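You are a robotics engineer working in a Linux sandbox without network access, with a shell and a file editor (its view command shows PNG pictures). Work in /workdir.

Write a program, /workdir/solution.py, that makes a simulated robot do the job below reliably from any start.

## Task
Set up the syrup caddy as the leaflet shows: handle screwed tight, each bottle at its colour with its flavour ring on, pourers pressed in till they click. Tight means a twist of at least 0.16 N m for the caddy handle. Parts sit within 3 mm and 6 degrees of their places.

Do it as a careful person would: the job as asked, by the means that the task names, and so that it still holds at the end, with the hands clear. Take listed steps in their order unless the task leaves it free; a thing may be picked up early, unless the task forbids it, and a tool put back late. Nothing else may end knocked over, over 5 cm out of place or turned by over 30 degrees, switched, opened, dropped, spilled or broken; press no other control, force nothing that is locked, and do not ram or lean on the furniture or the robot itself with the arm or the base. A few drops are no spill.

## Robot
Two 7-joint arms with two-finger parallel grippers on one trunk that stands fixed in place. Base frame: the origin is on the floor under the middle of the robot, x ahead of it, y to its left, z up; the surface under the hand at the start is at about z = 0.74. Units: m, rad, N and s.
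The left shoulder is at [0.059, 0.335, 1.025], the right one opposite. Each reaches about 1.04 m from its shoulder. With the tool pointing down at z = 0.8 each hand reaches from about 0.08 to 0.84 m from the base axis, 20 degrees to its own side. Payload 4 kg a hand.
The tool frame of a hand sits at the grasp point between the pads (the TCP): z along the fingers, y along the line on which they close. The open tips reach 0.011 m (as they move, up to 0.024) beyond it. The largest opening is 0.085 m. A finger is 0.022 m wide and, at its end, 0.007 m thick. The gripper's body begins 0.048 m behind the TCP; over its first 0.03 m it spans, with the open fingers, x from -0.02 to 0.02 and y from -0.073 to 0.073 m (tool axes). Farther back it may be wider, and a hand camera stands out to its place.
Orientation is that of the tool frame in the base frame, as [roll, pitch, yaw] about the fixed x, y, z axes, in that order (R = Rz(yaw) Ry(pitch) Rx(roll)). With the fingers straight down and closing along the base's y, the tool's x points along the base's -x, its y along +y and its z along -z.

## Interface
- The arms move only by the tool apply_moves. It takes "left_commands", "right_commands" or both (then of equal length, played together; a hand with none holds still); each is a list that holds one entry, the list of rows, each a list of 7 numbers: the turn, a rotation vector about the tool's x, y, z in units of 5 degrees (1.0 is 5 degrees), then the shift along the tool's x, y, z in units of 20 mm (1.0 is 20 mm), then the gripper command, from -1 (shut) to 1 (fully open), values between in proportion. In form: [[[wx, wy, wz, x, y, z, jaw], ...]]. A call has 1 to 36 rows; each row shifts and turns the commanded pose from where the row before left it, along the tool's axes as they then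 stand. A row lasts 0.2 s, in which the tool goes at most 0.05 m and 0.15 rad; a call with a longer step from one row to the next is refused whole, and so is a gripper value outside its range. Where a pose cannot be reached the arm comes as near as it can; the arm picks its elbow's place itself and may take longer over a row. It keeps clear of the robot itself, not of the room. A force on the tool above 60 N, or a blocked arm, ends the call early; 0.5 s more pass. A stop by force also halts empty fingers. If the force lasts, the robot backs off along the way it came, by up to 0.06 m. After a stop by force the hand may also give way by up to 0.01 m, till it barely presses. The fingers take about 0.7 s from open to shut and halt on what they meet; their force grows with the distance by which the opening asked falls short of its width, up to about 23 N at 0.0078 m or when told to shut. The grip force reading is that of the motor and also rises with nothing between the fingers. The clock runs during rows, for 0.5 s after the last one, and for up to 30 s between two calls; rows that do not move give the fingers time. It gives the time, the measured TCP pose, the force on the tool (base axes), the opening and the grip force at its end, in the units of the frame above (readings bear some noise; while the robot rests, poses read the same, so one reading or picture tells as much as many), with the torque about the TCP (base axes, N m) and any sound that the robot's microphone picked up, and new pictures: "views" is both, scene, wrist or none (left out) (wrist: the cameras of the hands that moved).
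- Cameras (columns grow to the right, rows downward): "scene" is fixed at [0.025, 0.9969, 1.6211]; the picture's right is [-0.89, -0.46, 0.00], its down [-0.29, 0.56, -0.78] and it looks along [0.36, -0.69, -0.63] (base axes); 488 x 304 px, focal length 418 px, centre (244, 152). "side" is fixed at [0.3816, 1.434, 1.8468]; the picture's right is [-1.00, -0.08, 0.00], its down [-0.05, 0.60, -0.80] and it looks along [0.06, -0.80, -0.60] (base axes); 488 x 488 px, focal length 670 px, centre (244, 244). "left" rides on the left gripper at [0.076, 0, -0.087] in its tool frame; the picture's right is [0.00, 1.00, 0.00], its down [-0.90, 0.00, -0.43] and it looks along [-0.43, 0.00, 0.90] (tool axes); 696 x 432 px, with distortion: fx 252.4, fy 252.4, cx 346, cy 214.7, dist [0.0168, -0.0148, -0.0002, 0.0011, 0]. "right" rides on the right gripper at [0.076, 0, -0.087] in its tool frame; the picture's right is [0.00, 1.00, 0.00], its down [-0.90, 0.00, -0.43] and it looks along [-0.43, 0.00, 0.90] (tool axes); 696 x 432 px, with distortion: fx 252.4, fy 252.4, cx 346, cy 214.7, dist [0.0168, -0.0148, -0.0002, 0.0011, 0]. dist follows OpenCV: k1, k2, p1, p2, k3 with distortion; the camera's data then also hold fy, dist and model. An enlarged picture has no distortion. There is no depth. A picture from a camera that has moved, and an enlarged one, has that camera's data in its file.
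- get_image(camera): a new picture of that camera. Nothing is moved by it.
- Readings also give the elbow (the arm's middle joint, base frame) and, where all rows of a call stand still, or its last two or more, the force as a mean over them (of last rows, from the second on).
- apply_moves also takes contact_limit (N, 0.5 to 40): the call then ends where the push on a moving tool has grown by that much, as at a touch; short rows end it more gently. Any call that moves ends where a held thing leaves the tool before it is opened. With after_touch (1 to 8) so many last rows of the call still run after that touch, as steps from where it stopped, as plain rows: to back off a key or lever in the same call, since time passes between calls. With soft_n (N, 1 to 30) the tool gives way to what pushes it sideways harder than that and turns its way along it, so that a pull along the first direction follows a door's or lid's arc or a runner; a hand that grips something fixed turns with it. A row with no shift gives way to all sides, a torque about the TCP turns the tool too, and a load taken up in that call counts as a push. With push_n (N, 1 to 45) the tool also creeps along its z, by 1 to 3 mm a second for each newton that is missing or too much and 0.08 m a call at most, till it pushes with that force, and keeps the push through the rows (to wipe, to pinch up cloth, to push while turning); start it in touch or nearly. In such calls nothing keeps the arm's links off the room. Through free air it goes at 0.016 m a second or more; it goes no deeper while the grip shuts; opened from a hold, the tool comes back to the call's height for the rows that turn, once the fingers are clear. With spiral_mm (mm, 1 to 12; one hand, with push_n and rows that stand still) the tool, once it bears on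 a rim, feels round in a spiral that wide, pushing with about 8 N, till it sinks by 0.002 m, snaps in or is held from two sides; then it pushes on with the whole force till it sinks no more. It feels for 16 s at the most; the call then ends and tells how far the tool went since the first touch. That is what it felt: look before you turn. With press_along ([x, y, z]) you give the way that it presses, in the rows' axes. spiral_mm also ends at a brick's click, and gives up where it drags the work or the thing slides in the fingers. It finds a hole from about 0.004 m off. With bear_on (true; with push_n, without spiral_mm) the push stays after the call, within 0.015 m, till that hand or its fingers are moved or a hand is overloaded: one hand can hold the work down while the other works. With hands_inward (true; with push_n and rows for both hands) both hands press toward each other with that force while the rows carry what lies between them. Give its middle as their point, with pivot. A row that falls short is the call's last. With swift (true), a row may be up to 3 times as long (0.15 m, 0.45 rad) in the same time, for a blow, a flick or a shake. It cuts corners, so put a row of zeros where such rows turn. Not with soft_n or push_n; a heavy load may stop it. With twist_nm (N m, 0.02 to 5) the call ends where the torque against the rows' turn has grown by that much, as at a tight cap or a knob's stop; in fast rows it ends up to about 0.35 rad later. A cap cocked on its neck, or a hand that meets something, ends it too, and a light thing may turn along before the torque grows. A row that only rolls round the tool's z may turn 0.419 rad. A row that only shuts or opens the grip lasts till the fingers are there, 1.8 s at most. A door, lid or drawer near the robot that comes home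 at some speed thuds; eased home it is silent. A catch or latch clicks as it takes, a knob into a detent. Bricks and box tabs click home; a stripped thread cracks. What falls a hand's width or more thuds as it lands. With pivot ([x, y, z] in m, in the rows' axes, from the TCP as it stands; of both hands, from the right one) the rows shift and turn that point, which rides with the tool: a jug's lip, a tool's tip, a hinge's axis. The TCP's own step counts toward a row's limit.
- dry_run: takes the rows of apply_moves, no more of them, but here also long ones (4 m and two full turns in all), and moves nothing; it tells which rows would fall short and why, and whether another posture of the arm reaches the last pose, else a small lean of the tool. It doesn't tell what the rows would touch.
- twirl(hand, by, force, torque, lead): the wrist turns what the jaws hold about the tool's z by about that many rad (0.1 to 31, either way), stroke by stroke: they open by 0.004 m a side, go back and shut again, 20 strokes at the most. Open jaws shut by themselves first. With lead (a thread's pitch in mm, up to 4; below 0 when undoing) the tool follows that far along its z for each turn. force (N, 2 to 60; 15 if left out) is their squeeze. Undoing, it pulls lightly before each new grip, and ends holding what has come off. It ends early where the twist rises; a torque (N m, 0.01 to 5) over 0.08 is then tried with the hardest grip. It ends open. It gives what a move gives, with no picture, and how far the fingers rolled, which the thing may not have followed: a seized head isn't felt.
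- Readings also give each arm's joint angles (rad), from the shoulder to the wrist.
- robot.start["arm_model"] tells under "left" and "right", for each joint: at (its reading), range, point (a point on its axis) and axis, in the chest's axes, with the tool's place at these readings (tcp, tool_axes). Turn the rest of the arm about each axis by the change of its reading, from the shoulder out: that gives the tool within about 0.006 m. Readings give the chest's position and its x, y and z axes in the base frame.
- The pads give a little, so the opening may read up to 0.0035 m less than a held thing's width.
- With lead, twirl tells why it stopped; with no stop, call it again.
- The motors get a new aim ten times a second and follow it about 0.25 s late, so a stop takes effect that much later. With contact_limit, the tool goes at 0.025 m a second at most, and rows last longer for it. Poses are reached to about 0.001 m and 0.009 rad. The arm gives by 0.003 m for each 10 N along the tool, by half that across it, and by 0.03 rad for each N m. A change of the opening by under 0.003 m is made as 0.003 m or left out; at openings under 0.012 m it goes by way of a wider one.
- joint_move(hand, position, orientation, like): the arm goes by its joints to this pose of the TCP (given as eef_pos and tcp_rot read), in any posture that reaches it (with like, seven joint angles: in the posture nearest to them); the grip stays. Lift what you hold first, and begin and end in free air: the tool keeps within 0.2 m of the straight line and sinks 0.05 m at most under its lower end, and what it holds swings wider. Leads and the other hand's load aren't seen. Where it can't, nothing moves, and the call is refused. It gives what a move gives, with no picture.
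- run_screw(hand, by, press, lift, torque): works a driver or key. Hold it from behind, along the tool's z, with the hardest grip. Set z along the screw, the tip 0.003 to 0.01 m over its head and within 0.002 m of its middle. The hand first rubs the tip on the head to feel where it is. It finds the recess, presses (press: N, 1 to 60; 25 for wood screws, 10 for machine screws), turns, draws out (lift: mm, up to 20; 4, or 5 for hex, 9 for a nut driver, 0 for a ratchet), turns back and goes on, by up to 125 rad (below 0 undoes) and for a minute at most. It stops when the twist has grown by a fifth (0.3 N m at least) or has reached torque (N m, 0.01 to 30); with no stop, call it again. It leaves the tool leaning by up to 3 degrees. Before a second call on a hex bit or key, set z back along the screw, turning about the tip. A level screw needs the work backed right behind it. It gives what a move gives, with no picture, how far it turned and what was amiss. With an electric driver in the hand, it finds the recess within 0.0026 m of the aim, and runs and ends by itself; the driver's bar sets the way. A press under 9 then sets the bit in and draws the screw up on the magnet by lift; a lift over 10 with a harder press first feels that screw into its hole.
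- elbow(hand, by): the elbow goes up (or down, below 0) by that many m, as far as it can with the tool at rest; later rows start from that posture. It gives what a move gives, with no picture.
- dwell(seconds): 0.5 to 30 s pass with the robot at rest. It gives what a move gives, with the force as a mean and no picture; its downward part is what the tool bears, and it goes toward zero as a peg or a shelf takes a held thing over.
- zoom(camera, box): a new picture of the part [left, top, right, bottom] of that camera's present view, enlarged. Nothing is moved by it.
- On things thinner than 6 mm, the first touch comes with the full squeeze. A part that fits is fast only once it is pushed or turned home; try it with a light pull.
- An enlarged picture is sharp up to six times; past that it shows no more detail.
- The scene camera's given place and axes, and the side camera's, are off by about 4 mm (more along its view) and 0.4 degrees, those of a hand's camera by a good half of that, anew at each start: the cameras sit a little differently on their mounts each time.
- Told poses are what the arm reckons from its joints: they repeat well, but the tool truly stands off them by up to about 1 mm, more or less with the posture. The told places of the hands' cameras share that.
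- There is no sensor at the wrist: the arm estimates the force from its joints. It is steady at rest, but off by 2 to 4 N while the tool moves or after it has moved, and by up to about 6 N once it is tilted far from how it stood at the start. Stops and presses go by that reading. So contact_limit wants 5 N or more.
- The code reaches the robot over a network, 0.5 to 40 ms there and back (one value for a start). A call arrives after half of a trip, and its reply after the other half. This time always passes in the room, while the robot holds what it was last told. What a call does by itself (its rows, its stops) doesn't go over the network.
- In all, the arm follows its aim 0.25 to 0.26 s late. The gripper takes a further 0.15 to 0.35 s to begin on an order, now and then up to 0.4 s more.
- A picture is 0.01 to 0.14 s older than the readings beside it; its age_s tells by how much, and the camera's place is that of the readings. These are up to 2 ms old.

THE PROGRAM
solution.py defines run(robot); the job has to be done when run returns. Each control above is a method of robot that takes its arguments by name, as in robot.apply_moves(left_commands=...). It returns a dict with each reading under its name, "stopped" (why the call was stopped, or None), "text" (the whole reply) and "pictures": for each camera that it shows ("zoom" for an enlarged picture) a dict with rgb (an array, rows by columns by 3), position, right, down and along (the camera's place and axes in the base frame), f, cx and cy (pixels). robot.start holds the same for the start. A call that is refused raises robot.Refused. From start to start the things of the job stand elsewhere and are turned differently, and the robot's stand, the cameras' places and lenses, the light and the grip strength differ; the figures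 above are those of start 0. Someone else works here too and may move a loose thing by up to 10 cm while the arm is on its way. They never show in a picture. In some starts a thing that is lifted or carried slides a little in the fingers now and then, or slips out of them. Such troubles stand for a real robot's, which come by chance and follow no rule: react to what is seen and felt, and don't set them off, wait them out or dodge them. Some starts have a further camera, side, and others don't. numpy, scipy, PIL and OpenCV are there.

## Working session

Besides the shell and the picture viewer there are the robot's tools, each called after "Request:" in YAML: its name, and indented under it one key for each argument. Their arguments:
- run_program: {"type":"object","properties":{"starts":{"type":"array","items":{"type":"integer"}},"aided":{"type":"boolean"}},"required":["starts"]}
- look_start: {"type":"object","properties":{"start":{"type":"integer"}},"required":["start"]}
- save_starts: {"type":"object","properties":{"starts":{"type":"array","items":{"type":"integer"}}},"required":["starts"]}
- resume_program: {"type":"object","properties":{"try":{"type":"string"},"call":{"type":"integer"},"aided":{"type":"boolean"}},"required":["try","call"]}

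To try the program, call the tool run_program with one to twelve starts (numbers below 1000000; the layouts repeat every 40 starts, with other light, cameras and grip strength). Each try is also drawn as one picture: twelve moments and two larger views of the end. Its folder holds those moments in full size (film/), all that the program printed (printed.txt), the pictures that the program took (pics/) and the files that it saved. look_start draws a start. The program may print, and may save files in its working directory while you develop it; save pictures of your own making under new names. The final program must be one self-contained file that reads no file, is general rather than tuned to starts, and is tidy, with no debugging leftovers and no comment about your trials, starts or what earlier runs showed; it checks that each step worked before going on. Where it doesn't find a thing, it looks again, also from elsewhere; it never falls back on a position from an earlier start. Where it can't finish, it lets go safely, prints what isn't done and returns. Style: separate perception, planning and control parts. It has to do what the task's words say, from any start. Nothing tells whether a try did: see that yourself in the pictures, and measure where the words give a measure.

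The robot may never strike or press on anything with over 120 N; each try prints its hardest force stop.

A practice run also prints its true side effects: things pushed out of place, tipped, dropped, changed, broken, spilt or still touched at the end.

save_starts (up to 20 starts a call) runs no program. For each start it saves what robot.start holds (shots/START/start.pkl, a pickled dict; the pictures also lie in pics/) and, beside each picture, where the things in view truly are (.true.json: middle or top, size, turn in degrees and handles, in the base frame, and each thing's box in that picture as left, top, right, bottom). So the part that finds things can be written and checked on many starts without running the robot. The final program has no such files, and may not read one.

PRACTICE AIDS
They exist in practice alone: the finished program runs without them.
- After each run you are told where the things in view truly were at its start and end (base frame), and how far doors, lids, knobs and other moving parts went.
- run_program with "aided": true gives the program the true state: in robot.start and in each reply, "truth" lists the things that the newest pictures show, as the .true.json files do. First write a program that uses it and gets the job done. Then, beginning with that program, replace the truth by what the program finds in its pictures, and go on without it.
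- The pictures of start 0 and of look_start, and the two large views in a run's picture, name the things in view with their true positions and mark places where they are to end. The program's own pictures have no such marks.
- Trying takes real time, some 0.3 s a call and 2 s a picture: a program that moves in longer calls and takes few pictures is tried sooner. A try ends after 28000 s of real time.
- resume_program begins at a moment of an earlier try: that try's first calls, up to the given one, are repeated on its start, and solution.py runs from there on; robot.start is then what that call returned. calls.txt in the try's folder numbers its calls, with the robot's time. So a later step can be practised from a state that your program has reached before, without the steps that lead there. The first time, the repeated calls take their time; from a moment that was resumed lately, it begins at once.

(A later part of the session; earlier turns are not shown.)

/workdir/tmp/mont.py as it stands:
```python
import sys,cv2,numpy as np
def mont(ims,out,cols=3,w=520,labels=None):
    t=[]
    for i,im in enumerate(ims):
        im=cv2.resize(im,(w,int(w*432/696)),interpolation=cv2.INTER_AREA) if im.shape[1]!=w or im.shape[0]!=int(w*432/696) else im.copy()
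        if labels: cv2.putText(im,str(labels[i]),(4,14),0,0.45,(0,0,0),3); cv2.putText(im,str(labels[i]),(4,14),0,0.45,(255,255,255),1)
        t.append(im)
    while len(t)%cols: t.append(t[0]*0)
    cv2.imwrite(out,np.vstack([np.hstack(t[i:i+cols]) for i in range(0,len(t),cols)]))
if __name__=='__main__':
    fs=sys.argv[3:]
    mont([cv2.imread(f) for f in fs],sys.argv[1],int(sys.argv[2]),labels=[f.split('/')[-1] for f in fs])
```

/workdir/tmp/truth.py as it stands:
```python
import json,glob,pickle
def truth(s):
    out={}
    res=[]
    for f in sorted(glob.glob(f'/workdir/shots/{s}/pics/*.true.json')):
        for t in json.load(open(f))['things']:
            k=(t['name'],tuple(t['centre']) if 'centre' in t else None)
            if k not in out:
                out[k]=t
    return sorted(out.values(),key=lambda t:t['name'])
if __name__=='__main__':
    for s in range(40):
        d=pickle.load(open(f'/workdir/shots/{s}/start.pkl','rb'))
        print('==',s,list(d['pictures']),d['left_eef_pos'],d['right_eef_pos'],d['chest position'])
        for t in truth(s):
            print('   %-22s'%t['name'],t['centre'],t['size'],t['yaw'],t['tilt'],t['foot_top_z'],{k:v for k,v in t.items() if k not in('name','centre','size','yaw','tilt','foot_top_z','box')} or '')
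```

```bash
cd /workdir; cat src/32_plan.py src/40_hand.py
```

```text
SPINS = rad(np.arange(0, 360, 10))
JAW_PLAY = 0.012
HOVER = 0.014
CAMERA = np.array([0.076, 0.0, -0.087])


@dataclass(frozen=True)
class Grip:
    """A way to hold a part: where on its axis, how far the finger tips pass that point, at what leans."""

    height: float
    width: float
    bite: float
    leans: tuple
    cost: float = 0.0
    for_mounting: bool = True

    def grasps(self, spins, lean=0.0, share=1.0):
        """Tool poses in the part's frame."""
        axes = about(Z, spins) @ about(Y, rad(lean)) @ DOWN
        return frame(self.height * Z, axes) @ frame((share * self.bite - tip_depth(self.width)) * Z)

    @property
    def open_shape(self):
        return empty_hand(self.width + JAW_PLAY, JAW_PLAY)


GRIPS = {"handle": [Grip(0.143, 0.031, 0.012, (0, 10, 20, 45, 60, 75, 90, 105))],
         "bottle": [Grip(0.104, 0.0246, 0.011, (0, 10, 20, 30, 40)),
                    Grip(0.056, 0.044, 0.010, (45, 60, 75, 90, 105, 120), for_mounting=False)],
         "ring": [Grip(0.009, 0.041, 0.006, (0, 10, 20, 30, 45, 60, 75, 90))],
         "pourer": [Grip(0.022, 0.0296, 0.008, (0, 10, 20, 30, 45, 60, 75, 90, 105, 120, 135))]}


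@dataclass
class Visit:
    """The way in to a working pose: from free air to a point above it, then straight down."""

    side: str
    grip: Grip
    pose: np.ndarray
    rise: float
    outer: np.ndarray
    joints: np.ndarray


def awkwardness(poses):
    """A cost for a tool that leans, or whose fingers do not close level."""
    lean, skew = np.pi - tilt_of(poses), np.abs(np.pi / 2 - np.arccos(np.clip(poses[:, 2, 1], -1, 1)))
    return np.where((lean < rad(100)) & (skew < rad(35)), 0.9 * lean + 0.5 * lean**2 + 2 * skew, np.inf)


class Choices:
    """The tool poses at which one arm could take or leave a part, with their costs."""

    def __init__(self, planner, side, name, thing, grip, grasps, rise, near, laden_first):
        self.side, self.grip, self.rise, self.poses = side, grip, rise, thing.pose @ grasps
        self.empty = planner.space(side, name, extra=[(thing.solid, 0.004)]), grip.open_shape
        self.laden = planner.space(side, name), laden_hand(grip.width, thing.model, inverse(grasps[0]))
        self.passes = [self.laden, self.empty] if laden_first else [self.empty, self.laden]
        self.costs, self.joints, self.found = awkwardness(self.poses), np.zeros((len(grasps), 7)), {}
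        left = np.isfinite(self.costs)
        costs, self.joints[left] = self.empty[0].appraise(self.poses[left], rise, grip.open_shape, near)
        self.costs[left] += costs + planner.whim(len(costs))

    def visit(self, index):
        """The way in to one of the poses, if there is a way in and a way out."""
        if index not in self.found:
            inner = shifted(self.poses[index], self.rise * Z)
            ways = [space.corridor(inner, self.joints[index], shape) for space, shape in self.passes]
            self.found[index] = all(ways) and Visit(self.side, self.grip, self.poses[index], self.rise, *ways[0])
        if not self.found[index]:
            self.costs[index] = np.inf
        return self.found[index]

    def best(self):
        while np.isfinite(self.costs.min()):
            if self.visit(self.costs.argmin()):
                return self.visit(self.costs.argmin())
        return None


class Planner:
    """Chooses hands, grasps, postures and viewpoints for the scene as it is known."""

    def __init__(self, arms, scene):
        self.arms, self.scene, self.homes = arms, scene, {}
        self.variety, self.random = 0.0, np.random.default_rng(0)
        for side, arm in arms.items():
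            pose = frame((0.37, 1.15 * arm.shoulder[1], 1.05), DOWN)
            self.homes[side] = np.r_[arm.solve(pose[None], np.zeros(1), np.zeros(1, bool))[0][0, :6], 1.5]
        self.parked = {side: arm.solid(self.homes[side]) for side, arm in arms.items()}

    def whim(self, count):
        """Extra costs that make a renewed try differ from the one that failed."""
        return self.variety * self.random.random(count)

    def space(self, side, *without, extra=(), other=None):
        other = other or next(solid for key, solid in self.parked.items() if key != side)
        return Space(self.arms[side], self.scene.obstacles(*without) + [(other, 0.02), *extra])

    def viewpoint(self, point, distance, bearing, tilt, hands, ignore=None, apart_from=None):
        """The side, tool pose and posture for a clear look at a point from about the given way.

        The hands come as side: (joints, opening, cost of using it).
        """
        grid = np.meshgrid(np.arange(-105, 106, 15), [12, 25, 38, 52], [-60, -30, 0, 30, 60])
        bearings, tilts, rolls = (rad(values.ravel()) for values in grid)
        axes = about(Z, bearings) @ about(Y, -tilts) @ about(Z, rolls) @ about(Y, rad(12)) @ DOWN
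        sights = axes @ about(Y, rad(-12))[:, 2]
        poses = frame(point - distance * sights - axes @ CAMERA, axes)
        wanted = about(Z, bearing) @ about(Y, -tilt) @ -Z
        costs = 2 * np.arccos(np.clip(sights @ wanted, -1, 1)) + 0.3 * np.abs(rolls)
        if apart_from is not None:
            costs += 2 * ramp(sights @ unit(point - apart_from), np.cos(rad(40)), 1.0)
        if ignore:
            around = self.scene.around(ignore)
            for target in point + 0.012 * np.array([X, -X, Y, -Y, Z]):
                costs += 0.5 * (around.first_hits(target, -sights)[0] < distance)
        best = (np.inf, None)
        for side, (joints, opening, extra) in sorted(hands.items(), key=lambda item: item[1][2]):
            space = self.space(side)
            left = np.flatnonzero((costs + extra < best[0]) & space.within_reach(poses))
            left = left[np.argsort(costs[left])][:48]
            if len(left):
                postures, strain = space.postures(poses[left], joints)
                clear = space.gaps(carried(poses[left], empty_hand(opening)), 0.04).min(1) > 0.035
                totals = np.where(clear, costs[left] + strain + extra + self.whim(len(left)), np.inf)
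                if totals.min() < best[0]:
                    best = totals.min(), (side, poses[left[totals.argmin()]], postures[totals.argmin()])
        return best[1]

    def _styles(self, thing, sockets):
        """Each way to hold a part for each socket, with the least that it can cost."""
        spins = SPINS + heading_of(thing.pose[2, :2])
        for grip, socket, share in itertools.product(GRIPS[thing.model.kind], sockets, (1.0, 0.6, 0.25)):
            for lean in {sign * lean for lean in grip.leans for sign in (-1, 1)}:
                grasps = grip.grasps(spins, lean, share)
                own = grip.cost + 1.2 * (1 - share) + self.whim(1)[0]
                least = own + awkwardness(thing.pose @ grasps).min() + awkwardness(socket.pose @ grasps).min()
                if np.isfinite(least) and (grip.for_mounting or socket.host is None):
                    yield least, own, grip, grasps, socket

    def pick_rise(self, thing, grip):
        top = place(thing.pose, thing.model.hull)[:, 2].max()
        return max(0.035, top - place(thing.pose, grip.height * Z)[2] + 0.025)

    def transfer(self, name, sockets, limit=np.inf):
        """The best visit for picking a part up so that it can go to one of the sockets, and that socket."""
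        thing, best, picks = self.scene.things[name], (limit, None), {}
        for least, own, grip, grasps, socket in sorted(self._styles(thing, sockets), key=lambda style: style[0]):
            if least + 0.5 > best[0]:
                break
            for side, home in self.homes.items():
                key = side, grasps.tobytes()
                if key not in picks:
                    picks[key] = Choices(self, side, name, thing, grip, grasps, self.pick_rise(thing, grip), home, False)
                pick = picks[key]
                if own + pick.costs.min() + awkwardness(socket.pose @ grasps).min() >= best[0]:
                    continue
                put = Choices(self, side, name, Thing(thing.model, socket.pose), grip, grasps,
                              socket.depth + HOVER, home, True)
                extra = own + 0.12 * np.abs(pick.joints[:, None] - put.joints).max(-1)
                extra += socket.keyed * 1.5 * (1 - np.eye(len(SPINS)))
                while (table := extra + pick.costs[:, None] + put.costs).min() < best[0]:
                    i, k = np.unravel_index(table.argmin(), table.shape)
                    if pick.visit(i) and put.visit(k):
                        best = table[i, k], (pick.visit(i), socket)
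        return best[1]

    def placing(self, side, load, socket, near):
        """The best visit for putting a held part into a socket."""
        grasps = frame(axes=about(Z, SPINS)) @ inverse(load.in_hand)
        put = Choices(self, side, load.name, Thing(load.model, socket.pose), load.grip, grasps,
                      socket.depth + HOVER, near, True)
        put.costs[1:] += 1.5 * socket.keyed
        return put.best()

    def free_spots(self, name, near, lying):
        """A few sockets on the bare table in front, where a part can wait for a better grasp."""
        model, caddy = PARTS[name], self.scene.things["caddy"].pose[:3, 3]
        points = lattice((0.12, 0.42), 0.03) + (0.47, caddy[1], TABLE_Z + 0.01)
        things = Solid.union([thing.solid for other, thing in self.scene.things.items() if other != name])
        room = things.distances(points).min(0) - model.radius * lying
        points = points[(room > 0.045) & (points[:, 0] > self.scene.origin[0] - 0.25)]
        costs = (np.abs(points[:, 1] - (near[1] + caddy[1]) / 2) + np.abs(points[:, 0] - 0.47)
                 - 2 * np.minimum(things.distances(points).min(0), 0.1) + 0.1 * self.whim(len(points)))
        sockets = []
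        while len(sockets) < 3 and np.isfinite(costs.min(initial=np.inf)):
            spot = points[costs.argmin()]
            costs[np.linalg.norm(points - spot, axis=1) < 0.1] = np.inf
            axes = about(Y, -np.pi / 2 * lying)
            above = -((model.hull - model.middle) @ axes[2]).min()
            sockets.append(Socket(frame(np.r_[spot[:2], TABLE_Z + above] - axes @ model.middle, axes)))
        return sockets

    def twisting(self, name, angle):
        """The best visit for turning a mounted part about its axis from above, and how far it can turn."""
        thing, best = self.scene.things[name], (np.inf, None)
        grip = GRIPS[thing.model.kind][0]
        upright = Thing(thing.model, frame(thing.pose[:3, 3], swing_to(thing.pose[:3, 2], Z) @ thing.pose[:3, :3]))
        steps = int(np.ceil(abs(angle) / SPINS[1]))
        for (side, home), lean in itertools.product(self.homes.items(), (0, -10, 10) if angle else (0,)):
            choices = Choices(self, side, name, upright, grip, grip.grasps(SPINS, lean), 0.03, home, False)
            choices.passes = [choices.empty]
            runs = np.arange(len(SPINS))[:, None] + int(np.sign(angle)) * np.arange(steps + 1)
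            arm = self.arms[side]
            roll = np.eye(7)[6] * SPINS[1] * np.sign(arm.forward(home[None])[2][0, 6, 2])
            for index in np.flatnonzero(np.isfinite(choices.costs)):
                costs = np.maximum.accumulate(choices.costs[runs[index] % len(SPINS)])
                costs[arm.room(choices.joints[index] + np.outer(runs[index] - index, roll)) < 0.25] = np.inf
                costs[:-1] += 3 + 0.3 * np.arange(steps, 0, -1)
                costs[0] = np.inf if steps else costs[0]
                if costs.min() < best[0] and choices.visit(index):
                    reach = np.sign(angle) * min(abs(angle), costs.argmin() * SPINS[1])
                    best = costs.min(), (choices.visit(index), reach)
        return best[1]


# ======================================================================================
# Control
# ======================================================================================

SIDES = ("left", "right")
FULL_OPENING = 0.085
WIDE_BOX = [128, 0, 568, 273]
PADS_BOX = [190, 230, 510, 428]


class Trouble(Exception):
    """A step did not go as planned."""


class Missing(Trouble):
    """A part is nowhere to be seen."""


@dataclass
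class Load:
    """A part in the fingers, and its pose in the tool frame."""

    name: str
    model: Model
    grip: Grip
    in_hand: np.ndarray


class Hand:
    """One arm with its gripper and its camera, as the robot's controls offer them."""

    def __init__(self, robot, readings, side):
        self.robot, self.readings, self.side = robot, readings, side
        self.opening, self.load = FULL_OPENING, None
        picture = robot.start["pictures"][side]
        self.gains, self.mount = [white_balance(picture["rgb"])], np.eye(4)
        self.lens = picture["f"], np.array([picture["cx"], picture["cy"]]), np.array(picture["rgb"].shape[1::-1])
        self.camera = inverse(self.pose) @ View(picture, np.ones(3)).pose

    @property
    def pose(self):
        axes = Rotation.from_euler("xyz", self.readings[f"{self.side}_tcp_rot"]).as_matrix()
        return frame(self.readings[f"{self.side}_eef_pos"], axes)

    @property
    def joints(self):
        return np.array(self.readings[f"{self.side}_joint angles"])

    @property
    def width(self):
        return self.readings[f"{self.side}_grip_width"]

    @property
    def shape(self):
        if self.load:
            return laden_hand(self.load.grip.width, self.load.model, self.load.in_hand)
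        return empty_hand(round(self.width, 3))

    def _call(self, control, **arguments):
        try:
            reply = getattr(self.robot, control)(**arguments)
        except self.robot.Refused as refusal:
            raise Trouble(f"{control} was refused: {refusal}") from None
        self.readings.update(reply)
        return reply

    def _play(self, rows, **options):
        jaw = float(np.clip(2 * self.opening / FULL_OPENING - 1, -1, 1))
        commands = [[[float(value) for value in row] + [jaw] for row in rows]]
        return self._call("apply_moves", **{f"{self.side}_commands": commands}, **options)

    def _rows(self, target, step, swing):
        start = self.pose
        spin, shift = turn_vector(start[:3, :3].T @ target[:3, :3]), target[:3, 3] - start[:3, 3]
        count = int(np.clip(np.ceil(max(np.linalg.norm(shift) / step, np.linalg.norm(spin) / swing)), 1, 36))
        return [np.r_[spin / count / rad(5), shift / count / 0.02 @ start[:3, :3] @ turn(spin * i / count)]
                for i in range(count)]

    def travel(self, pose, joints):
        reply = self._call("joint_move", hand=self.side, position=pose[:3, 3].tolist(), like=joints.tolist(),
                           orientation=Rotation.from_matrix(pose[:3, :3]).as_euler("xyz").tolist())
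        if reply["stopped"] or gap(self.pose, pose)[0] > 0.01:
            raise Trouble(f"the arm did not arrive: {reply['stopped']}")

    def push(self, target, step, limit=None):
        """Go straight toward a pose until the force has grown by the limit."""
        return self._play(self._rows(target, step, 0.1), **({"contact_limit": limit} if limit else {}))

    def slide(self, target, step=0.02, limit=None, tolerance=0.002):
        """Go straight to a pose, which must be reached."""
        for _ in range(4):
            distance, angle = gap(self.pose, target)
            if distance < tolerance and angle < 0.006 + 10 * tolerance:
                return
            self.push(target, step, limit)
        if gap(self.pose, target)[0] > tolerance + 0.002:
            raise Trouble("the hand was held up on its way")

    def set_opening(self, opening):
        self.opening = opening
        self._play([np.zeros(6)])
        if opening and abs(self.width - opening) > 0.004:
            self._play([np.zeros(6)] * 3)

    def feel_for_hole(self, force):
        """Bear down and feel round in a spiral till the held part sinks in."""
        return self._play([np.zeros(6)] * 5, push_n=force, spiral_mm=4, press_along=(-self.pose[2, :3]).tolist())

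    def run_down(self, torque):
        return self._call("twirl", hand=self.side, by=30, force=15, torque=torque, lead=1.0)

    def twist(self, torque):
        """Roll on about the tool's axis, bearing down, till the torque has grown by so much."""
        return self._play([0.3 * np.eye(6)[2]] * 30, push_n=15, twist_nm=torque)

    def picture(self, box):
        return self._call("zoom", camera=self.side, box=[int(edge) for edge in box])["pictures"]["zoom"]

    def view_of(self, picture):
        """A view from a picture that was taken in the hand's present pose."""
        fingers = Solid.union(gripper_blocks(self.width)).at(self.pose)
        return View(picture, np.median(self.gains, axis=0), self.mount, fingers)

    def wide_view(self):
        picture = self.picture(WIDE_BOX)
        self.gains.append(white_balance(picture["rgb"]))
        return self.view_of(picture)

    def close_view(self, points, margin):
        """An enlarged view that holds the points and a margin about them."""
        focal, centre, size = self.lens
        local = place(inverse(self.pose @ self.camera), points)
        depth = np.maximum(local[:, 2:], 0.03)
        pixels, border = centre + focal * local[:, :2] / depth, focal * margin / depth
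        low, high = np.clip((pixels - border).min(0), 0, size), np.clip((pixels + border).max(0), 0, size)
        half = size / 2 * np.clip(((high - low) / size).max(), 1 / 6, 0.98)
        middle = np.clip((low + high) / 2, half, size - half)
        return self.view_of(self.picture(np.r_[middle - half, middle + half]))

    def calibrate(self):
        """Find how the camera sits on the hand from a picture of the open pads."""
        self.set_opening(FULL_OPENING)
        self.mount = np.eye(4)
        self.mount = camera_mount(self.view_of(self.picture(PADS_BOX)), self.pose)


class Mover:
    """Moves the arms about the scene on planned ways, one at a time."""

    def __init__(self, hands, planner):
        self.hands, self.planner = hands, planner

    def other(self, hand):
        return next(other for other in self.hands.values() if other is not hand)

    def space(self, hand):
        other = self.other(hand)
        return self.planner.space(hand.side, other=self.planner.arms[other.side].solid(other.joints))

    def is_parked(self, hand):
        return np.abs(hand.joints - self.planner.homes[hand.side]).max() < 0.15

    def withdraw(self, hand):
        """Come out from among the things into free air."""
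        way = self.space(hand).corridor(hand.pose, hand.joints, hand.shape)
        hand.slide(way[0] if way else shifted(hand.pose, 0.05 * Z))

    def _route(self, hand, pose, joints):
        if np.abs(hand.joints - joints).max() < 0.01:
            return
        self.withdraw(hand)
        upright = hand.load.in_hand if hand.load and hand.load.model.kind == "bottle" else None
        route = self.space(hand).route(hand.joints, joints, hand.shape, self.planner.homes[hand.side], upright)
        if route is None:
            raise Trouble("no free way was found for the arm")
        poses = self.planner.arms[hand.side].forward(route)[0]
        for waypoint, posture in zip([*poses[:-1], pose], route):
            hand.travel(waypoint, posture)

    def park(self, hand):
        home = self.planner.homes[hand.side]
        if not self.is_parked(hand):
            self._route(hand, self.planner.arms[hand.side].forward(home[None])[0][0], home)

    def go(self, hand, pose, joints):
        self.park(self.other(hand))
        self._route(hand, pose, joints)
```

```bash
cd /workdir; cat src/41_scout.py src/50_job.py
```

```text
SEEN = {"caddy": 0.3, "board": 0.2, "leaflet": 0.3, "handle": 0.38, "ring": 0.45, "bottle": 0.36, "pourer": 0.4}
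SURE = {"handle": 0.5, "ring": 0.55, "bottle": 0.5, "pourer": 0.55}
SURVEY = [(-0.05, 0.10, 10, 15), (0.12, 0.16, 25, 28), (0.12, 0.32, -20, 28), (-0.05, 0.32, -30, 18)]


def is_seen(thing):
    return thing.match >= SEEN[thing.model.kind]


class Scout:
    """Takes the hands' cameras to where they are needed, and keeps the scene up to date."""

    def __init__(self, hands, scene, planner, mover):
        self.hands, self.scene, self.planner, self.mover = hands, scene, planner, mover
        self.surveys = 0

    def _aim(self, point, distance, bearing, tilt, **options):
        """Bring a free hand's camera to bear on a point; the hand that is out already is preferred."""
        free = {side: (hand.joints, round(hand.width, 3), 0.8 * self.mover.is_parked(hand))
                for side, hand in self.hands.items() if not hand.load and side in options.get("sides", SIDES)}
        options.pop("sides", None)
        for scale in (1.0, 1.25, 1.5):
            found = self.planner.viewpoint(point, scale * distance, rad(bearing), rad(tilt), free, **options)
            if found:
                self.mover.go(self.hands[found[0]], *found[1:])
                return self.hands[found[0]]
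        raise Trouble("no viewpoint was found")

    def _survey(self):
        """Wide views of the whole table; each survey looks from somewhat other ways."""
        views, swing = [], (0, 30, -30)[self.surveys % 3]
        for side, sign in zip(SIDES, (1, -1)):
            aims = SURVEY + [(-0.2, 0.42, -40, 15), (-0.2, 0.12, 0, 12)] * (self.surveys > 0)
            for x, y, bearing, tilt in aims if not self.hands[side].load else ():
                point = self.scene.origin + (x, sign * y, 0.03)
                with contextlib.suppress(Trouble):
                    views.append(self._aim(point, 0.38, sign * (bearing + swing), tilt, sides=[side]).wide_view())
        self.surveys += 1
        return views

    def _find_caddy(self, start_views):
        views = start_views
        for x, y in ((0.55, 0.15), (0.55, -0.15), (0.65, 0.0), (0.45, 0.0)):
            caddy = find_fixture(CADDY, views[-2:], (0.58, 0.03), (0.2, 0.3), 0.008)
            if is_seen(caddy):
                return caddy
            views = views + [self._aim(np.array([x, y, TABLE_Z]), 0.42, 0, 15).wide_view()]
        raise Trouble("the caddy was not found")

    def _check_fixtures(self, views):
        """Find again those of the large things that the views show to be gone from their places."""
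        for name, thing in list(self.scene.things.items()):
            near = [view for view in views if view.sees_past_hand(place(thing.pose, thing.model.skin)).mean() > 0.6]
            if name not in PARTS and near:
                found = followed(thing, near, self.scene.around(name))
                if not is_seen(found):
                    found = find_fixture(thing.model, near, thing.pose[:3, 3], 0.12, 0.008,
                                         heading_of(thing.pose[:3, 0]))
                if is_seen(found):
                    self.scene.update(name, found)

    def _leads(self, name, views, centre, reach, wanted=1):
        """The likely poses of a part, best first."""
        model = POURER_BODY if PARTS[name] is POURER else PARTS[name]
        points = self.scene.search_points(name, centre, reach)
        leads = find_parts(model, views, points, self.scene.around(name), wanted)
        return [Thing(PARTS[name], lead.pose, lead.match) for lead in leads if lead.match > 0.15]

    def take_stock(self, start_views):
        """Find everything on the table, and have a closer look at what is not plain."""
        self.scene.furnish(self._find_caddy(start_views))
        views = start_views + self._survey()
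        self._check_fixtures(views[2:])
        for name, (model, offset) in FIXTURES.items():
            self.scene.things[name] = find_fixture(model, views[2:], self.scene.origin + offset, (0.08, 0.1), 0.01)
        self.scene.flavours = label_order(self.scene.things["caddy"], views[2:])
        for name in PARTS:
            if name not in self.scene.things:
                alike = [other for other in PARTS if PARTS[other] is PARTS[name]]
                leads = self._leads(name, views, self.scene.origin, (0.4, 0.6), len(alike))
                self.scene.things.update(zip(alike, leads))
        for name in sorted(PARTS, key=lambda name: (PARTS[name].kind != "bottle", "pourer" in name)):
            if name not in self.scene.things or self.scene.things[name].match < SURE[PARTS[name].kind]:
                with contextlib.suppress(Trouble):
                    self.locate(name, views)

    def inspect(self, name):
        """Look closely at a part from two sides; it is forgotten if it is not there."""
        believed, views = self.scene.things[name], []
        points = place(believed.pose, believed.model.hull)
        middle = points.mean(0)
        for bearing in (35, -35):
            hand = self._aim(middle, 0.21 + believed.model.radius / 2, bearing, 36, ignore=name,
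                             apart_from=views[0].eye if views else None)
            views.append(hand.close_view(points, 0.03))
        around = self.scene.around(name)
        model = POURER_BODY if believed.model is POURER else believed.model
        found = followed(Thing(model, believed.pose), views, around)
        if found.match < SURE[model.kind] + 0.08:
            found = best_of([found, find_at(model, views, believed.middle, around, 0.024)])
        if not is_seen(found):
            del self.scene.things[name]
            return False
        found = with_spout(found, views, around) if model is POURER_BODY else found
        self.scene.update(name, levelled(found, views, around))
        return True

    def _pursue(self, name, views, centre, reach):
        """Follow up the leads to a part that the views give."""
        for lead in self._leads(name, views, centre, reach)[:3]:
            self.scene.things[name] = lead
            if self.inspect(name):
                return True
        return False

    def look_round(self, point):
        views = [self._aim(point, 0.36, bearing, 22).wide_view() for bearing in (-40, 40)]
        self._check_fixtures(views)
        return views

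    def locate(self, name, views=None):
        """A part's true pose: looked for where it was, then near there, then all over the table."""
        last = self.scene.things.get(name)
        if last and self.inspect(name) or views and self._pursue(name, views, self.scene.origin, (0.4, 0.6)):
            return self.scene.things[name]
        spot = last and np.r_[last.middle[:2], TABLE_Z + 0.03]
        if last and self._pursue(name, self.look_round(spot), spot, 0.17):
            return self.scene.things[name]
        for _ in range(2):
            views = self._survey()
            self._check_fixtures(views)
            if self._pursue(name, views, self.scene.origin, (0.4, 0.65)):
                return self.scene.things[name]
        raise Missing(f"the {name} was not found")


TRIES = 6
PLACE_TOLERANCE, TILT_TOLERANCE, SPOUT_TOLERANCE = 0.0028, rad(5), rad(2.5)
TOUCH, PRESS = 7, 26
RUN_DOWN_TORQUE, TIGHT_TORQUE = 0.12, 0.32


def is_seated(thing, socket):
    offset = thing.pose[:3, 3] - socket.pose[:3, 3]
    return (np.linalg.norm(offset[:2]) < PLACE_TOLERANCE + 0.001 and abs(offset[2]) < 0.004
            and tilt_of(thing.pose) < TILT_TOLERANCE)


def seating_pose(tool, in_hand, socket):
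    """The tool pose, near the given one, that puts a held part on its socket's seat."""
    axes = (tool @ in_hand)[:3, :3]
    axes = swing_to(axes[:, 2], socket.pose[:3, 2]) @ axes
    if socket.keyed and abs(heading_of(socket.pose[:3, :3].T @ axes[:, 0])) < rad(8):
        axes = socket.pose[:3, :3]
    return frame(socket.pose[:3, 3], axes) @ inverse(in_hand)


class Handler:
    """Picks parts up and puts them down, looking and feeling at each stage."""

    def __init__(self, hands, scene, planner, mover, scout):
        self.hands, self.scene, self.planner, self.mover, self.scout = hands, scene, planner, mover, scout

    def check_hold(self, hand):
        """A part that has left the fingers is noted as lying under them."""
        load = hand.load
        if hand.width < load.grip.width - 0.008:
            below = np.r_[place(hand.pose @ load.in_hand, load.model.middle)[:2], TABLE_Z]
            self.scene.things[load.name], hand.load = Thing(load.model, frame(below)), None
            raise Trouble(f"the {load.name} slipped out of the fingers")

    def take_hold(self, name, visit):
        """Go to a part, see that it is still there, and shut the fingers on it."""
        hand, believed = self.hands[visit.side], self.scene.things[name]
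        self.mover.withdraw(hand)
        hand.set_opening(visit.grip.width + JAW_PLAY)
        self.mover.go(hand, visit.outer, visit.joints)
        hand.slide(shifted(visit.pose, visit.rise * Z), limit=TOUCH + 2)
        view = hand.close_view(place(believed.pose, believed.model.hull), 0.012)
        found = followed(believed, [view], self.scene.around(name))
        if found.match < 0.8 * SEEN[found.model.kind]:
            raise Trouble(f"the {name} is no longer where it was")
        self.scene.update(name, found)
        grasp_point = visit.grip.height * Z
        pose = shifted(visit.pose, place(found.pose, grasp_point) - place(believed.pose, grasp_point))
        hand.slide(shifted(pose, visit.rise * Z), tolerance=0.001)
        hand.slide(pose, 0.005, TOUCH, tolerance=0.0006)
        hand.set_opening(0.0)
        if not -0.0065 < hand.width - visit.grip.width < 0.003:
            hand.set_opening(visit.grip.width + JAW_PLAY)
            raise Trouble(f"the fingers missed the {name}")
        return hand

    def pick(self, name, visit):
        hand = self.take_hold(name, visit)
        thing = self.scene.things.pop(name)
        in_hand = inverse(hand.pose) @ thing.pose
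        held_at = place(in_hand, visit.grip.height * Z) * (1, 0, 1)
        axes = swing_to(in_hand[:3, 2], unit(in_hand[:3, 2] * (1, 0, 1))) @ in_hand[:3, :3]
        hand.load = Load(name, thing.model, visit.grip, frame(held_at - visit.grip.height * axes[:, 2], axes))
        hand.slide(shifted(hand.pose, visit.rise * Z), 0.01)
        self.check_hold(hand)
        return hand

    def let_go(self, hand, rise):
        """Open the fingers, leave the part where it is and rise from it."""
        load = hand.load
        self.scene.things[load.name] = Thing(load.model, hand.pose @ load.in_hand)
        hand.load = None
        hand.set_opening(load.grip.width + JAW_PLAY)
        hand.slide(shifted(hand.pose, rise * Z), 0.01)

    def _sight(self, hand, socket):
        """Measure how the part lies in the fingers and where the thing that takes it stands."""
        load, host = hand.load, socket.host and self.scene.things[socket.host]
        self.check_hold(hand)
        points = place(hand.pose @ load.in_hand, load.model.hull)
        mouth = socket.pose[:3, 3] + socket.depth * Z
        around_mouth = mouth + lattice(0.05 if socket.host == "caddy" else 0.02, 0.01, (0.0, -0.03))
        view = hand.close_view(np.r_[points, around_mouth] if host else points, 0.008)
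        in_hand, match = fit_held(load.model, load.in_hand, hand.pose, view, self.scene.around())
        if match > 0.6 * SEEN[load.model.kind]:
            load.in_hand = in_hand
        if host:
            around = Solid.union([self.scene.around(socket.host), load.model.solid.at(hand.pose @ load.in_hand)])
            found = followed(host, [view], around)
            if found.match < 0.7 * SEEN[host.model.kind]:
                return False
            self.scene.update(socket.host, found)
        return True

    def _lower(self, hand, seated, force=TOUCH):
        """Go down till the part bears on something, and tell how far it then is above its seat."""
        for _ in range(3):
            start = hand.pose[2, 3]
            hand.push(shifted(hand.pose, (seated[2, 3] - 0.006 - start) * Z), 0.002, force)
            if hand.pose[2, 3] - seated[2, 3] < 0.004 or start - hand.pose[2, 3] < 0.001:
                break
        self.check_hold(hand)
        return hand.pose[2, 3] - seated[2, 3]

    def _insert(self, hand, socket):
        """Line the part up over its socket and lower it onto the seat, feeling for the hole if need be."""
        seated = seating_pose(hand.pose, hand.load.in_hand, socket)
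        hand.slide(shifted(seated, (socket.depth + 0.005) * Z), 0.005, TOUCH, tolerance=0.0003)
        left = self._lower(hand, seated)
        if socket.host and left > 0.6 * socket.depth:
            hand.feel_for_hole(9)
            left = self._lower(hand, seated)
        return left < 0.0045 or not socket.host

    def put(self, hand, find_socket):
        """Carry the held part to a socket and seat it there; the fingers stay shut."""
        for _ in range(3):
            socket = find_socket()
            visit = self.planner.placing(hand.side, hand.load, socket, hand.joints)
            if not visit:
                raise Trouble(f"no way was found to put the {hand.load.name} in its place")
            self.mover.go(hand, visit.outer, visit.joints)
            for tries in range(4):
                if not self._sight(hand, socket):
                    break
                socket = find_socket()
                seated = seating_pose(visit.pose, hand.load.in_hand, socket)
                if gap(seated, visit.pose)[0] > 0.015:
                    break
                if tries and self._insert(hand, socket):
                    return visit
                hand.slide(shifted(seated, visit.rise * Z), 0.01, None if tries else TOUCH + 2, tolerance=0.001)
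            else:
                raise Trouble(f"the {hand.load.name} would not go in")
            self.mover.withdraw(hand)
            if socket.host:
                self.scout.look_round(self.scene.things["caddy"].pose[:3, 3])
        raise Trouble(f"the place of the {hand.load.name} was not seen")

    def press(self, hand):
        """Press the held part down firmly, and tell whether it clicked."""
        reply = hand.push(shifted(hand.pose, -0.014 * Z), 0.0007, PRESS)
        return "snap" in reply["text"] or "click" in reply["text"]

    def set_down(self, hand):
        """Leave the held part safely on the bare table."""
        name = hand.load.name
        for lying in sorted((False, True), key=lambda lying: lying != (hand.load.model.kind in ("handle", "pourer"))):
            for socket in self.planner.free_spots(name, hand.pose[:3, 3], lying):
                if hand.load and self.planner.placing(hand.side, hand.load, socket, hand.joints):
                    with contextlib.suppress(Trouble):
                        return self.let_go(hand, self.put(hand, lambda: socket).rise + 0.02)
        if hand.load:
            hand.push(shifted(hand.pose, (TABLE_Z - hand.pose[2, 3]) * Z), 0.01, TOUCH)
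            self.let_go(hand, 0.05)


class Job:
    """The leaflet's steps in their order, each checked and tried again where it failed."""

    def __init__(self, robot):
        readings, start = dict(robot.start), robot.start
        chest = frame(start["chest position"], np.array(start["chest axes"]).T)
        self.hands = {side: Hand(robot, readings, side) for side in SIDES}
        self.scene = Scene()
        self.planner = Planner({side: Arm(start["arm_model"][side], chest) for side in SIDES}, self.scene)
        self.mover = Mover(self.hands, self.planner)
        self.scout = Scout(self.hands, self.scene, self.planner, self.mover)
        self.handler = Handler(self.hands, self.scene, self.planner, self.mover, self.scout)
        self.start_pictures = start["pictures"]
        self.tight, self.clicked, self.pourers, self.done = False, set(), {}, set()

    def steps(self):
        order = [self.scene.flavours[cup] for cup in (1, 2, 0, 3)]
        return [("handle", None)] + [(kind, flavour) for kind in ("bottle", "ring", "pourer") for flavour in order]

    def do(self):
        for hand in self.hands.values():
            hand.calibrate()
        self.scout.take_stock([hand.view_of(self.start_pictures[side]) for side, hand in self.hands.items()])
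        for kind, flavour in self.steps():
            if kind in ("handle", "bottle") or ("bottle", flavour) in self.done:
                self._persist(kind, flavour)

    def _persist(self, kind, flavour):
        failures = 0
        for _ in range(2 * TRIES):
            self.planner.variety = 0.4 * failures
            try:
                if self._advance(kind, flavour):
                    self.done.add((kind, flavour))
                    break
            except Trouble as trouble:
                print(f"{flavour or 'caddy'} {kind}: {trouble}")
                failures += TRIES if isinstance(trouble, Missing) else 1
                self.make_safe()
                if failures >= TRIES:
                    break
        self.planner.variety = 0.0

    def _name(self, kind, flavour):
        if kind != "pourer":
            return f"{flavour} {kind}" if flavour else kind
        if flavour not in self.pourers:
            free = [name for name in PARTS if PARTS[name] is POURER and name not in self.pourers.values()]
            self.pourers[flavour] = min(free, key=lambda name: (
                (tilt_of(self.scene.things[name].pose) > rad(20), self.scene.things[name].pose[0, 3])
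                if name in self.scene.things else (2, 0.0)))
        return self.pourers[flavour]

    def _advance(self, kind, flavour):
        """Look at a part and do the next thing that it needs; true once it needs nothing."""
        name = self._name(kind, flavour)
        thing = self.scout.locate(name)
        socket = self.scene.socket(kind, flavour)
        if not is_seated(thing, socket):
            self._bring(name, lambda: self.scene.socket(kind, flavour))
        elif kind == "handle" and not self.tight:
            self._screw_tight()
        elif kind == "pourer":
            angle = wrapped(heading_of(socket.pose[:3, 0]) - heading_of(thing.pose[:3, 0]))
            if name in self.clicked and abs(angle) < SPOUT_TOLERANCE:
                return True
            self._finish_pourer(name, angle)
        else:
            return True
        return False

    def _bring(self, name, find_socket):
        """Take a part to its socket, or else to a spot from which that can be done."""
        thing = self.scene.things[name]
        self.clicked.discard(name)
        plan = self.planner.transfer(name, [find_socket()])
        for lying in (True,) if thing.model.kind in ("handle", "pourer") else (False, True):
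            plan = plan or self.planner.transfer(name, self.planner.free_spots(name, thing.middle, lying))
        if not plan:
            raise Trouble(f"no grasp was found for the {name}")
        visit, socket = plan
        hand = self.handler.pick(name, visit)
        visit = self.handler.put(hand, find_socket if socket.host else lambda: socket)
        if socket.keyed and self.handler.press(hand):
            self.clicked.add(name)
        self.handler.let_go(hand, visit.rise)

    def _take_from_above(self, name, angle):
        plan = self.planner.twisting(name, angle)
        if not plan:
            raise Trouble(f"the {name} cannot be reached from above")
        return self.handler.take_hold(name, plan[0]), *plan

    def _screw_tight(self):
        hand, visit, _ = self._take_from_above("handle", 0.0)
        for _ in range(4):
            if hand.run_down(RUN_DOWN_TORQUE)["stopped"]:
                break
        hand.set_opening(0.0)
        self.tight = "torque" in (hand.twist(TIGHT_TORQUE)["stopped"] or "")
        hand.set_opening(visit.grip.width + JAW_PLAY)
        hand.slide(shifted(hand.pose, 0.04 * Z), 0.01)

    def _finish_pourer(self, name, angle):
        """Turn the spout toward the labels, and press the pourer in if it has not clicked."""
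        hand, visit, angle = self._take_from_above(name, angle)
        axis = frame(self.scene.things[name].pose[:3, 3])
        for part in np.diff(np.linspace(0, angle, 2 + int(abs(angle) / 0.5))):
            motion = axis @ frame(axes=about(Z, part)) @ inverse(axis)
            hand.slide(motion @ hand.pose)
            self.scene.things[name].pose = motion @ self.scene.things[name].pose
        if name not in self.clicked:
            self.handler.press(hand)
            self.clicked.add(name)
        hand.set_opening(visit.grip.width + JAW_PLAY)
        hand.slide(shifted(hand.pose, visit.rise * Z), 0.01)

    def make_safe(self):
        """Put down what is held, open the fingers and bring the hands into free air."""
        for hand in self.hands.values():
            with contextlib.suppress(Trouble):
                if hand.load:
                    self.handler.check_hold(hand)
                    self.handler.set_down(hand)
            with contextlib.suppress(Trouble):
                if not hand.load and hand.opening == 0:
                    hand.set_opening(min(hand.width + JAW_PLAY, FULL_OPENING))
                self.mover.withdraw(hand)

    def finish(self):
        self.make_safe()
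        for hand in self.hands.values():
            with contextlib.suppress(Trouble):
                self.mover.park(hand)
        undone = [f"{flavour or 'caddy'} {kind}" for kind, flavour in self.steps() if (kind, flavour) not in self.done]
        print("Not done: " + ", ".join(undone) if undone else "The caddy is set up.")


def run(robot):
    job = Job(robot)
    try:
        job.do()
    except Trouble as trouble:
        print(trouble)
    finally:
        job.finish()
```

```bash
cd /workdir; cat dev/trace.py dev/aid.py dev/pv.py dev/build.sh; ls runs; ls runs/013*
```

```text
# ---------------------------------------------------------------- development tracing
import time as _time, pickle as _pickle, traceback as _tb, os as _os
np.set_printoptions(precision=4, suppress=True, linewidth=220)
_LOG = open('log.txt', 'w'); _S = dict(t=0.0, n=0, truth=[], depth=0, views=[], cpu=_time.process_time())
def log(*a): print('%6.1f #%-3d' % (_S['t'], _S['n']), ' ' * _S['depth'], *a, file=_LOG, flush=True)
_H = {'handle': 0.08, 'bottle': 0.058, 'ring': 0.0075, 'pourer': 0.036}
def _tname(m):
    return {'handle': 'caddy handle', 'bottle': m.tone + ' syrup bottle', 'ring': m.tone + ' flavour ring', 'pourer': 'pourer', 'caddy': 'syrup caddy'}.get(m.kind)
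def desc(th):
    if th is None: return 'None'
    m = th.model; c = place(th.pose, np.array([0, 0, _H[m.kind]]) if m.kind in _H else np.array([-0.007, 0, 0.022]) * (m.kind == 'caddy'))
    s = '%s/%s m%.2f %s t%.0f h%.0f' % (m.kind, m.tone[:3], th.match, c.round(4), np.degrees(tilt_of(th.pose)), np.degrees(heading_of(th.pose[:3, 0] if tilt_of(th.pose) < 0.2 else th.pose[:3, 2])))
    tt = [t for t in _S['truth'] if t['name'] == _tname(m)]
    if tt:
        t = min(tt, key=lambda t: np.linalg.norm(c - t['centre'])); s += ' ERR%s t%d y%d' % (((c - t['centre']) * 1e3).round(1), t['tilt'], t['yaw'] + 90)
    return s
class _Proxy:
    def __init__(s, r): s.r, s.start, s.Refused = r, r.start, r.Refused
    def __getattr__(s, k):
        def f(**kw):
            try: rep = getattr(s.r, k)(**kw)
            except s.r.Refused as e: log('REFUSED', k, kw if k != 'apply_moves' else '', e); raise
            _S['n'] += 1; _S['t'] = rep.get('time', _S['t'])
            if rep.get('truth'): _S['truth'] = rep['truth']
            if k not in ('zoom', 'get_image'):
                h = kw.get('hand') or ('left' if 'left_commands' in kw else 'right')
                extra = [l for l in rep['text'].split('\n') if not l.startswith(('left_', 'right_', 'time:', 'chest', 'left joints', 'right joints', 'stops so far', 'hardest'))]
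                opts = {a: b for a, b in kw.items() if a in ('contact_limit', 'push_n', 'spiral_mm', 'twist_nm', 'torque')}
                if extra or opts or VERBOSE:
                    log('.', k[:5], h[0], opts or '', np.array(rep[h + '_eef_pos']), 'F', rep[h + '_contact_force'], 'Tz', rep[h + '_torque'][2], 'w', rep[h + '_grip_width'], rep[h + '_grip_force'], ' | '.join(e.split('; the commanded')[0].replace('the force on the tool changed by as much as was asked', 'touch') for e in extra))
                if k == 'joint_move' and np.abs(np.array(rep[h + '_joint angles']) - kw['like']).max() > 0.1: log('POSTURE', np.array(rep[h + '_joint angles']) - kw['like'])
            return rep
        return f
VERBOSE = False
def _wrap(owner, name, before=None, after=None):
    g = globals() if owner is None else None
    f = g[name] if g else getattr(owner, name)
    def w(*a, **k):
        t = _time.process_time()
        if before: log('>', name, before(*a, **k)); _S['depth'] += 1
        try: r = f(*a, **k)
        except Trouble as e:
            if not getattr(e, 'told', 0): log('!! TROUBLE in', name, e); e.told = 1
            raise
        finally: _S['depth'] -= bool(before)
        if after:
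            o = after(r, *a, **k)
            if o is not None: log('=', name, o, '(%.1fs)' % (_time.process_time() - t) if _time.process_time() - t > 1 else '')
        return r
    if g: g[name] = w
    else: setattr(owner, name, w)
def _visit(v):
    if not v: return 'NONE'
    return '%s h%.3f at %s lean %.0f cam%+.1f out %s' % (v.side, v.grip.height, v.pose[:3, 3].round(3), 180 - np.degrees(tilt_of(v.pose)), v.pose[2, 0], (v.outer[:3, 3] - v.pose[:3, 3]).round(3))
def _keep(tag, views, things, around=None):
    """Save the views with their fits for offline work."""
    _os.makedirs('fits', exist_ok=True); rec = dict(tag=tag, truth=_S['truth'], around=around and around.fields, things=[(t.model.kind, t.model.tone, t.pose, t.match) for t in things], views=[v._rec for v in views])
    _pickle.dump(rec, open('fits/%03d_%s.pkl' % (_S['n'], tag), 'wb'))
_vinit = View.__init__
def _vi(self, picture, gain, mount=np.eye(4), hand=None):
    _vinit(self, picture, gain, mount, hand)
    p = {k: v for k, v in picture.items() if k != 'rgb'}; p['jpg'] = cv2.imencode('.jpg', picture['rgb'], [1, 96])[1]
    self._rec = (p, gain, mount, hand and hand.fields)
View.__init__ = _vi
_wrap(Job, '_advance', lambda s, k, f: '=================== %s %s' % (k, f))
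_wrap(Job, '_screw_tight', lambda s: ''); _wrap(Job, '_finish_pourer', lambda s, n, a: '%s %.1f' % (n, np.degrees(a))); _wrap(Job, 'make_safe', lambda s: '')
_wrap(Scout, 'take_stock', lambda *a: '', lambda r, s, v: '\n    '.join([str(s.scene.flavours)] + [n + ' ' + desc(t) for n, t in s.scene.things.items()]))
_wrap(Scout, '_survey', lambda s: '', lambda r, s: (_keep('survey', r, []), len(r))[1]); _wrap(Scout, 'look_round', lambda s, p: p)
_wrap(Scout, '_leads', None, lambda r, s, n, *a: n + ' ' + ' ; '.join('%.2f %s t%.0f' % (t.match, t.middle.round(3), np.degrees(tilt_of(t.pose))) for t in r))
_wrap(Scout, 'inspect', None, lambda r, s, n: n + ' ' + desc(s.scene.things.get(n)))
_wrap(None, 'followed', None, lambda r, t, v, a: (_keep('followed', v, [t, r], a), desc(r) + ' d%s' % ((r.middle - t.middle) * 1e3).round(1))[1] if len(v) < 3 else None)
_wrap(None, 'find_at', None, lambda r, m, v, s, a, reach=0: desc(r) if reach else None)
_wrap(None, 'fit_held', None, lambda r, m, i, tool, v, a: (_keep('held', [v], [Thing(m, tool @ i), Thing(m, tool @ r[0], r[1]), Thing(PADS, tool)], a), desc(Thing(m, tool @ r[0], r[1])) + ' d%s %.1fdeg' % (((r[0] - i)[:3, 3] * 1e3).round(1), np.degrees(gap(i, r[0])[1])))[1])
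_wrap(Planner, 'transfer', None, lambda r, s, n, k: (_visit(r[0]) + ' -> %s %s' % (r[1].host, r[1].pose[:3, 3].round(3))) if r else 'NONE')
_wrap(Planner, 'placing', None, lambda r, *a: _visit(r)); _wrap(Planner, 'twisting', None, lambda r, *a: _visit(r[0]) + ' by %.0f' % np.degrees(r[1]) if r else 'NONE')
_wrap(Space, 'route', None, lambda r, *a: 'NONE' if r is None else None if len(r) == 1 else '%d legs' % len(r))
_wrap(Handler, 'pick', lambda s, n, v: n); _wrap(Handler, 'put', lambda s, h, f: ''); _wrap(Handler, 'set_down', lambda s, h: ''); _wrap(Handler, '_lower', None, lambda r, *a: '%.1f mm' % (r * 1e3)); _wrap(Handler, 'press', None, lambda r, *a: r)
_wrap(Hand, 'travel'); _wrap(Hand, 'slide'); _wrap(Hand, 'calibrate', None, lambda r, s: (s.mount[:3, 3] * 1e3).round(1))
_run = run
def run(robot):
    try: _run(_Proxy(robot))
    except Exception: log(_tb.format_exc()); raise
    finally: log('END cpu %.0f' % (_time.process_time() - _S['cpu']))


def truth_now(robot):
    return robot.get_image(camera='scene')['truth']

def scene_from_truth(job, T):
    """Upright things only."""
    sc = job.scene; k = 0
    def pose(t, h): return frame(np.array(t['centre']) - (0, 0, h), about(Z, rad(t['yaw'] + 90)))
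    c = next(t for t in T if t['name'] == 'syrup caddy')
    sc.furnish(Thing(CADDY, pose(c, 0.022) @ frame((0.007, 0, 0))))
    sc.things['leaflet'] = Thing(LEAFLET, frame(sc.origin + (0.2, 0, 0)))
    for t in T:
        n = t['name'].replace('caddy ', '').replace('syrup ', '').replace('flavour ', '')
        if n == 'pourer': k += 1; n = 'pourer %d' % k
        if n in PARTS and t['tilt'] < 10: sc.things[n] = Thing(PARTS[n], pose(t, _H[PARTS[n].kind]))
        if 'board' in n: sc.things[n] = Thing(FIXTURES[n][0], pose(t, t['centre'][2] - TABLE_Z))
import glob,pickle,sys,time
sys.path.insert(0,'/workdir/tmp')
for _f in sorted(glob.glob('/workdir/src/*.py')): exec(compile(open(_f).read(),_f,'exec'))
from mont import mont
from truth import truth
np.set_printoptions(precision=4,suppress=True,linewidth=200)
STARTS=[42,48,49,51,53,58,64,68,69,72,73,74]
def recs(s): return pickle.load(open(f'/workdir/runs/012_start{s}/recs.pkl','rb'))
def tcp(r,h=None):
    h=h or r['hand']; return frame(r['state'][h+'_eef_pos'],Rotation.from_euler('xyz',r['state'][h+'_tcp_rot']).as_matrix())
def draw(view,things,around=None,img=None,k=1):
    if img is None:
        img=cv2.cvtColor(np.clip(view.colour*(255/FULL_SCALE),0,255).astype(np.uint8),cv2.COLOR_RGB2BGR)
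        if k!=1: img=cv2.resize(img,None,fx=k,fy=k,interpolation=cv2.INTER_CUBIC)
    for m,T in things:
        p=Probes(m,T,view,around)
        if not len(p.points): continue
        _,px,n=p.normals(T)
        for q,nn,s,l,w in zip(px,n,p.sign,p.roles,p.weight):
            c=(0,0,255) if l==2 else (255,0,255) if l else (0,255,0) if s else (255,255,0) if w>0.5 else (255,120,0)
            cv2.circle(img,tuple((((q+0.5)*k-0.5)*8).round().astype(int).tolist()),8,c,-1,cv2.LINE_AA,3)
    return img
def setup(R):
    gain={h:np.median([white_balance(r['rgb']) for r in R if r['hand']==h and r['name'] in('start','survey')],0) for h in('left','right')}
    mount={r['hand']:camera_mount(View(r,gain[r['hand']]),tcp(r)) for r in R if r['name']=='fingers'}
    return lambda r:View(r,gain[r['hand']],mount[r['hand']],Solid.union(gripper_blocks(r['state'][r['hand']+'_grip_width'])).at(tcp(r)))
def tru(R):
    out={}
    for r in R:
        for t in r['truth'] or []: out.setdefault((t['name'],tuple(np.round(t['centre'],2))),t)
    return list(out.values())

MODELS={('handle','brown'):HANDLE,('pourer','black'):POURER,('caddy','label'):CADDY,('pads','black'):PADS,('leaflet','white'):LEAFLET,('board','wood'):POURER_BOARD,**{('bottle',f):BOTTLES[f] for f in FLAVOURS},**{('ring',f):RINGS[f] for f in FLAVOURS}}
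def load(f):
    r=pickle.load(open(f,'rb')); V=[]
    for p,gain,mount,hand in r['views']:
        p=dict(p); p['rgb']=cv2.imdecode(p['jpg'],1); V.append(View(p,gain,mount,hand and Solid(*hand)))
    return V,[Thing(MODELS[k,t],p,m) for k,t,p,m in r['things']],r['around'] and Solid(*r['around']),r['truth']
#!/bin/sh
cd /workdir
if [ "$1" = final ]; then cat src/*.py > solution.py; else cat src/*.py dev/trace.py $1 > solution.py; fi
python3 -m pyflakes solution.py 2>/dev/null; python3 -m py_compile solution.py && wc -l solution.py
003_start17
004_start17
005_start17
006_start17
007_start17
008_start11
008_start19
008_start2
008_start23
008_start8
008_start9
009_start17
010_start17
011_start17
012_start42
012_start48
012_start49
012_start51
012_start53
012_start58
012_start64
012_start68
012_start69
012_start72
012_start73
012_start74
013_start17
013_start19
013_start6
014_start0
014_start19
014_start6
015_start0
015_start19
016_start19
017_start19
runs/013_start17:
calls.txt
film
film.png
fits
log.txt
pics
printed.txt
solution.py

runs/013_start19:
calls.txt
film
film.png
fits
log.txt
pics
printed.txt
solution.py

runs/013_start6:
calls.txt
film
film.png
fits
log.txt
pics
printed.txt
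solution.py
```

```bash
cd /workdir; cut -c1-200 runs/013_start17/log.txt | head -150
```

```text
   1.3 #2    = calibrate [2.  0.4 1.8] 
   2.2 #4    = calibrate [-4.2  0.1  1.5] 
   2.2 #4    > take_stock 
   2.2 #4     > _survey 
   8.9 #5      POSTURE [-0.1793  0.0056 -0.1842 -0.0045  0.0052  0.0006 -0.006 ]
  12.5 #8      POSTURE [-0.1793  0.0056 -0.1842 -0.0065  0.0052  0.0026 -0.004 ]
  16.7 #11     POSTURE [-0.1793  0.0056 -0.1842 -0.0065  0.0052  0.0026 -0.004 ]
  21.4 #14     POSTURE [-0.1793  0.0056 -0.1842 -0.0065  0.0052  0.0026 -0.004 ]
  26.8 #17     POSTURE [-0.1277  0.0049 -0.1308 -0.0063  0.0051  0.0027 -0.006 ]
  38.1 #25    = _survey 8 
  38.1 #25    = followed caddy/lab m0.43 [ 0.5275 -0.0005  0.7614] t0 h-0 d[-0.9 -0.  -0.1] 
  38.1 #25    = _leads handle 0.61 [0.545 0.306 0.893] t0 ; 0.28 [ 0.519 -0.012  0.762] t89 ; 0.24 [0.49  0.033 0.894] t1 ; 0.19 [0.477 0.21  0.884] t2 (2.5s)
  38.1 #25    = _leads grape ring 0.59 [ 0.474 -0.237  0.759] t2 ; 0.30 [0.498 0.095 0.757] t86 ; 0.30 [0.619 0.25  0.761] t88 (1.1s)
  38.1 #25    = _leads mint ring 0.68 [ 0.532 -0.341  0.76 ] t1 ; 0.34 [0.518 0.407 0.757] t31 (1.1s)
  38.1 #25    = _leads lemon ring 0.64 [ 0.52  -0.179  0.76 ] t3 ; 0.45 [ 0.496 -0.039  0.758] t97 ; 0.40 [0.373 0.588 0.755] t27 ; 0.36 [0.613 0.373 0.761] t87 (1.2s)
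  38.1 #25    = _leads cherry ring 0.61 [ 0.478 -0.291  0.762] t19 ; 0.36 [0.482 0.234 0.761] t94 ; 0.36 [ 0.495 -0.096  0.76 ] t97 (1.3s)
```

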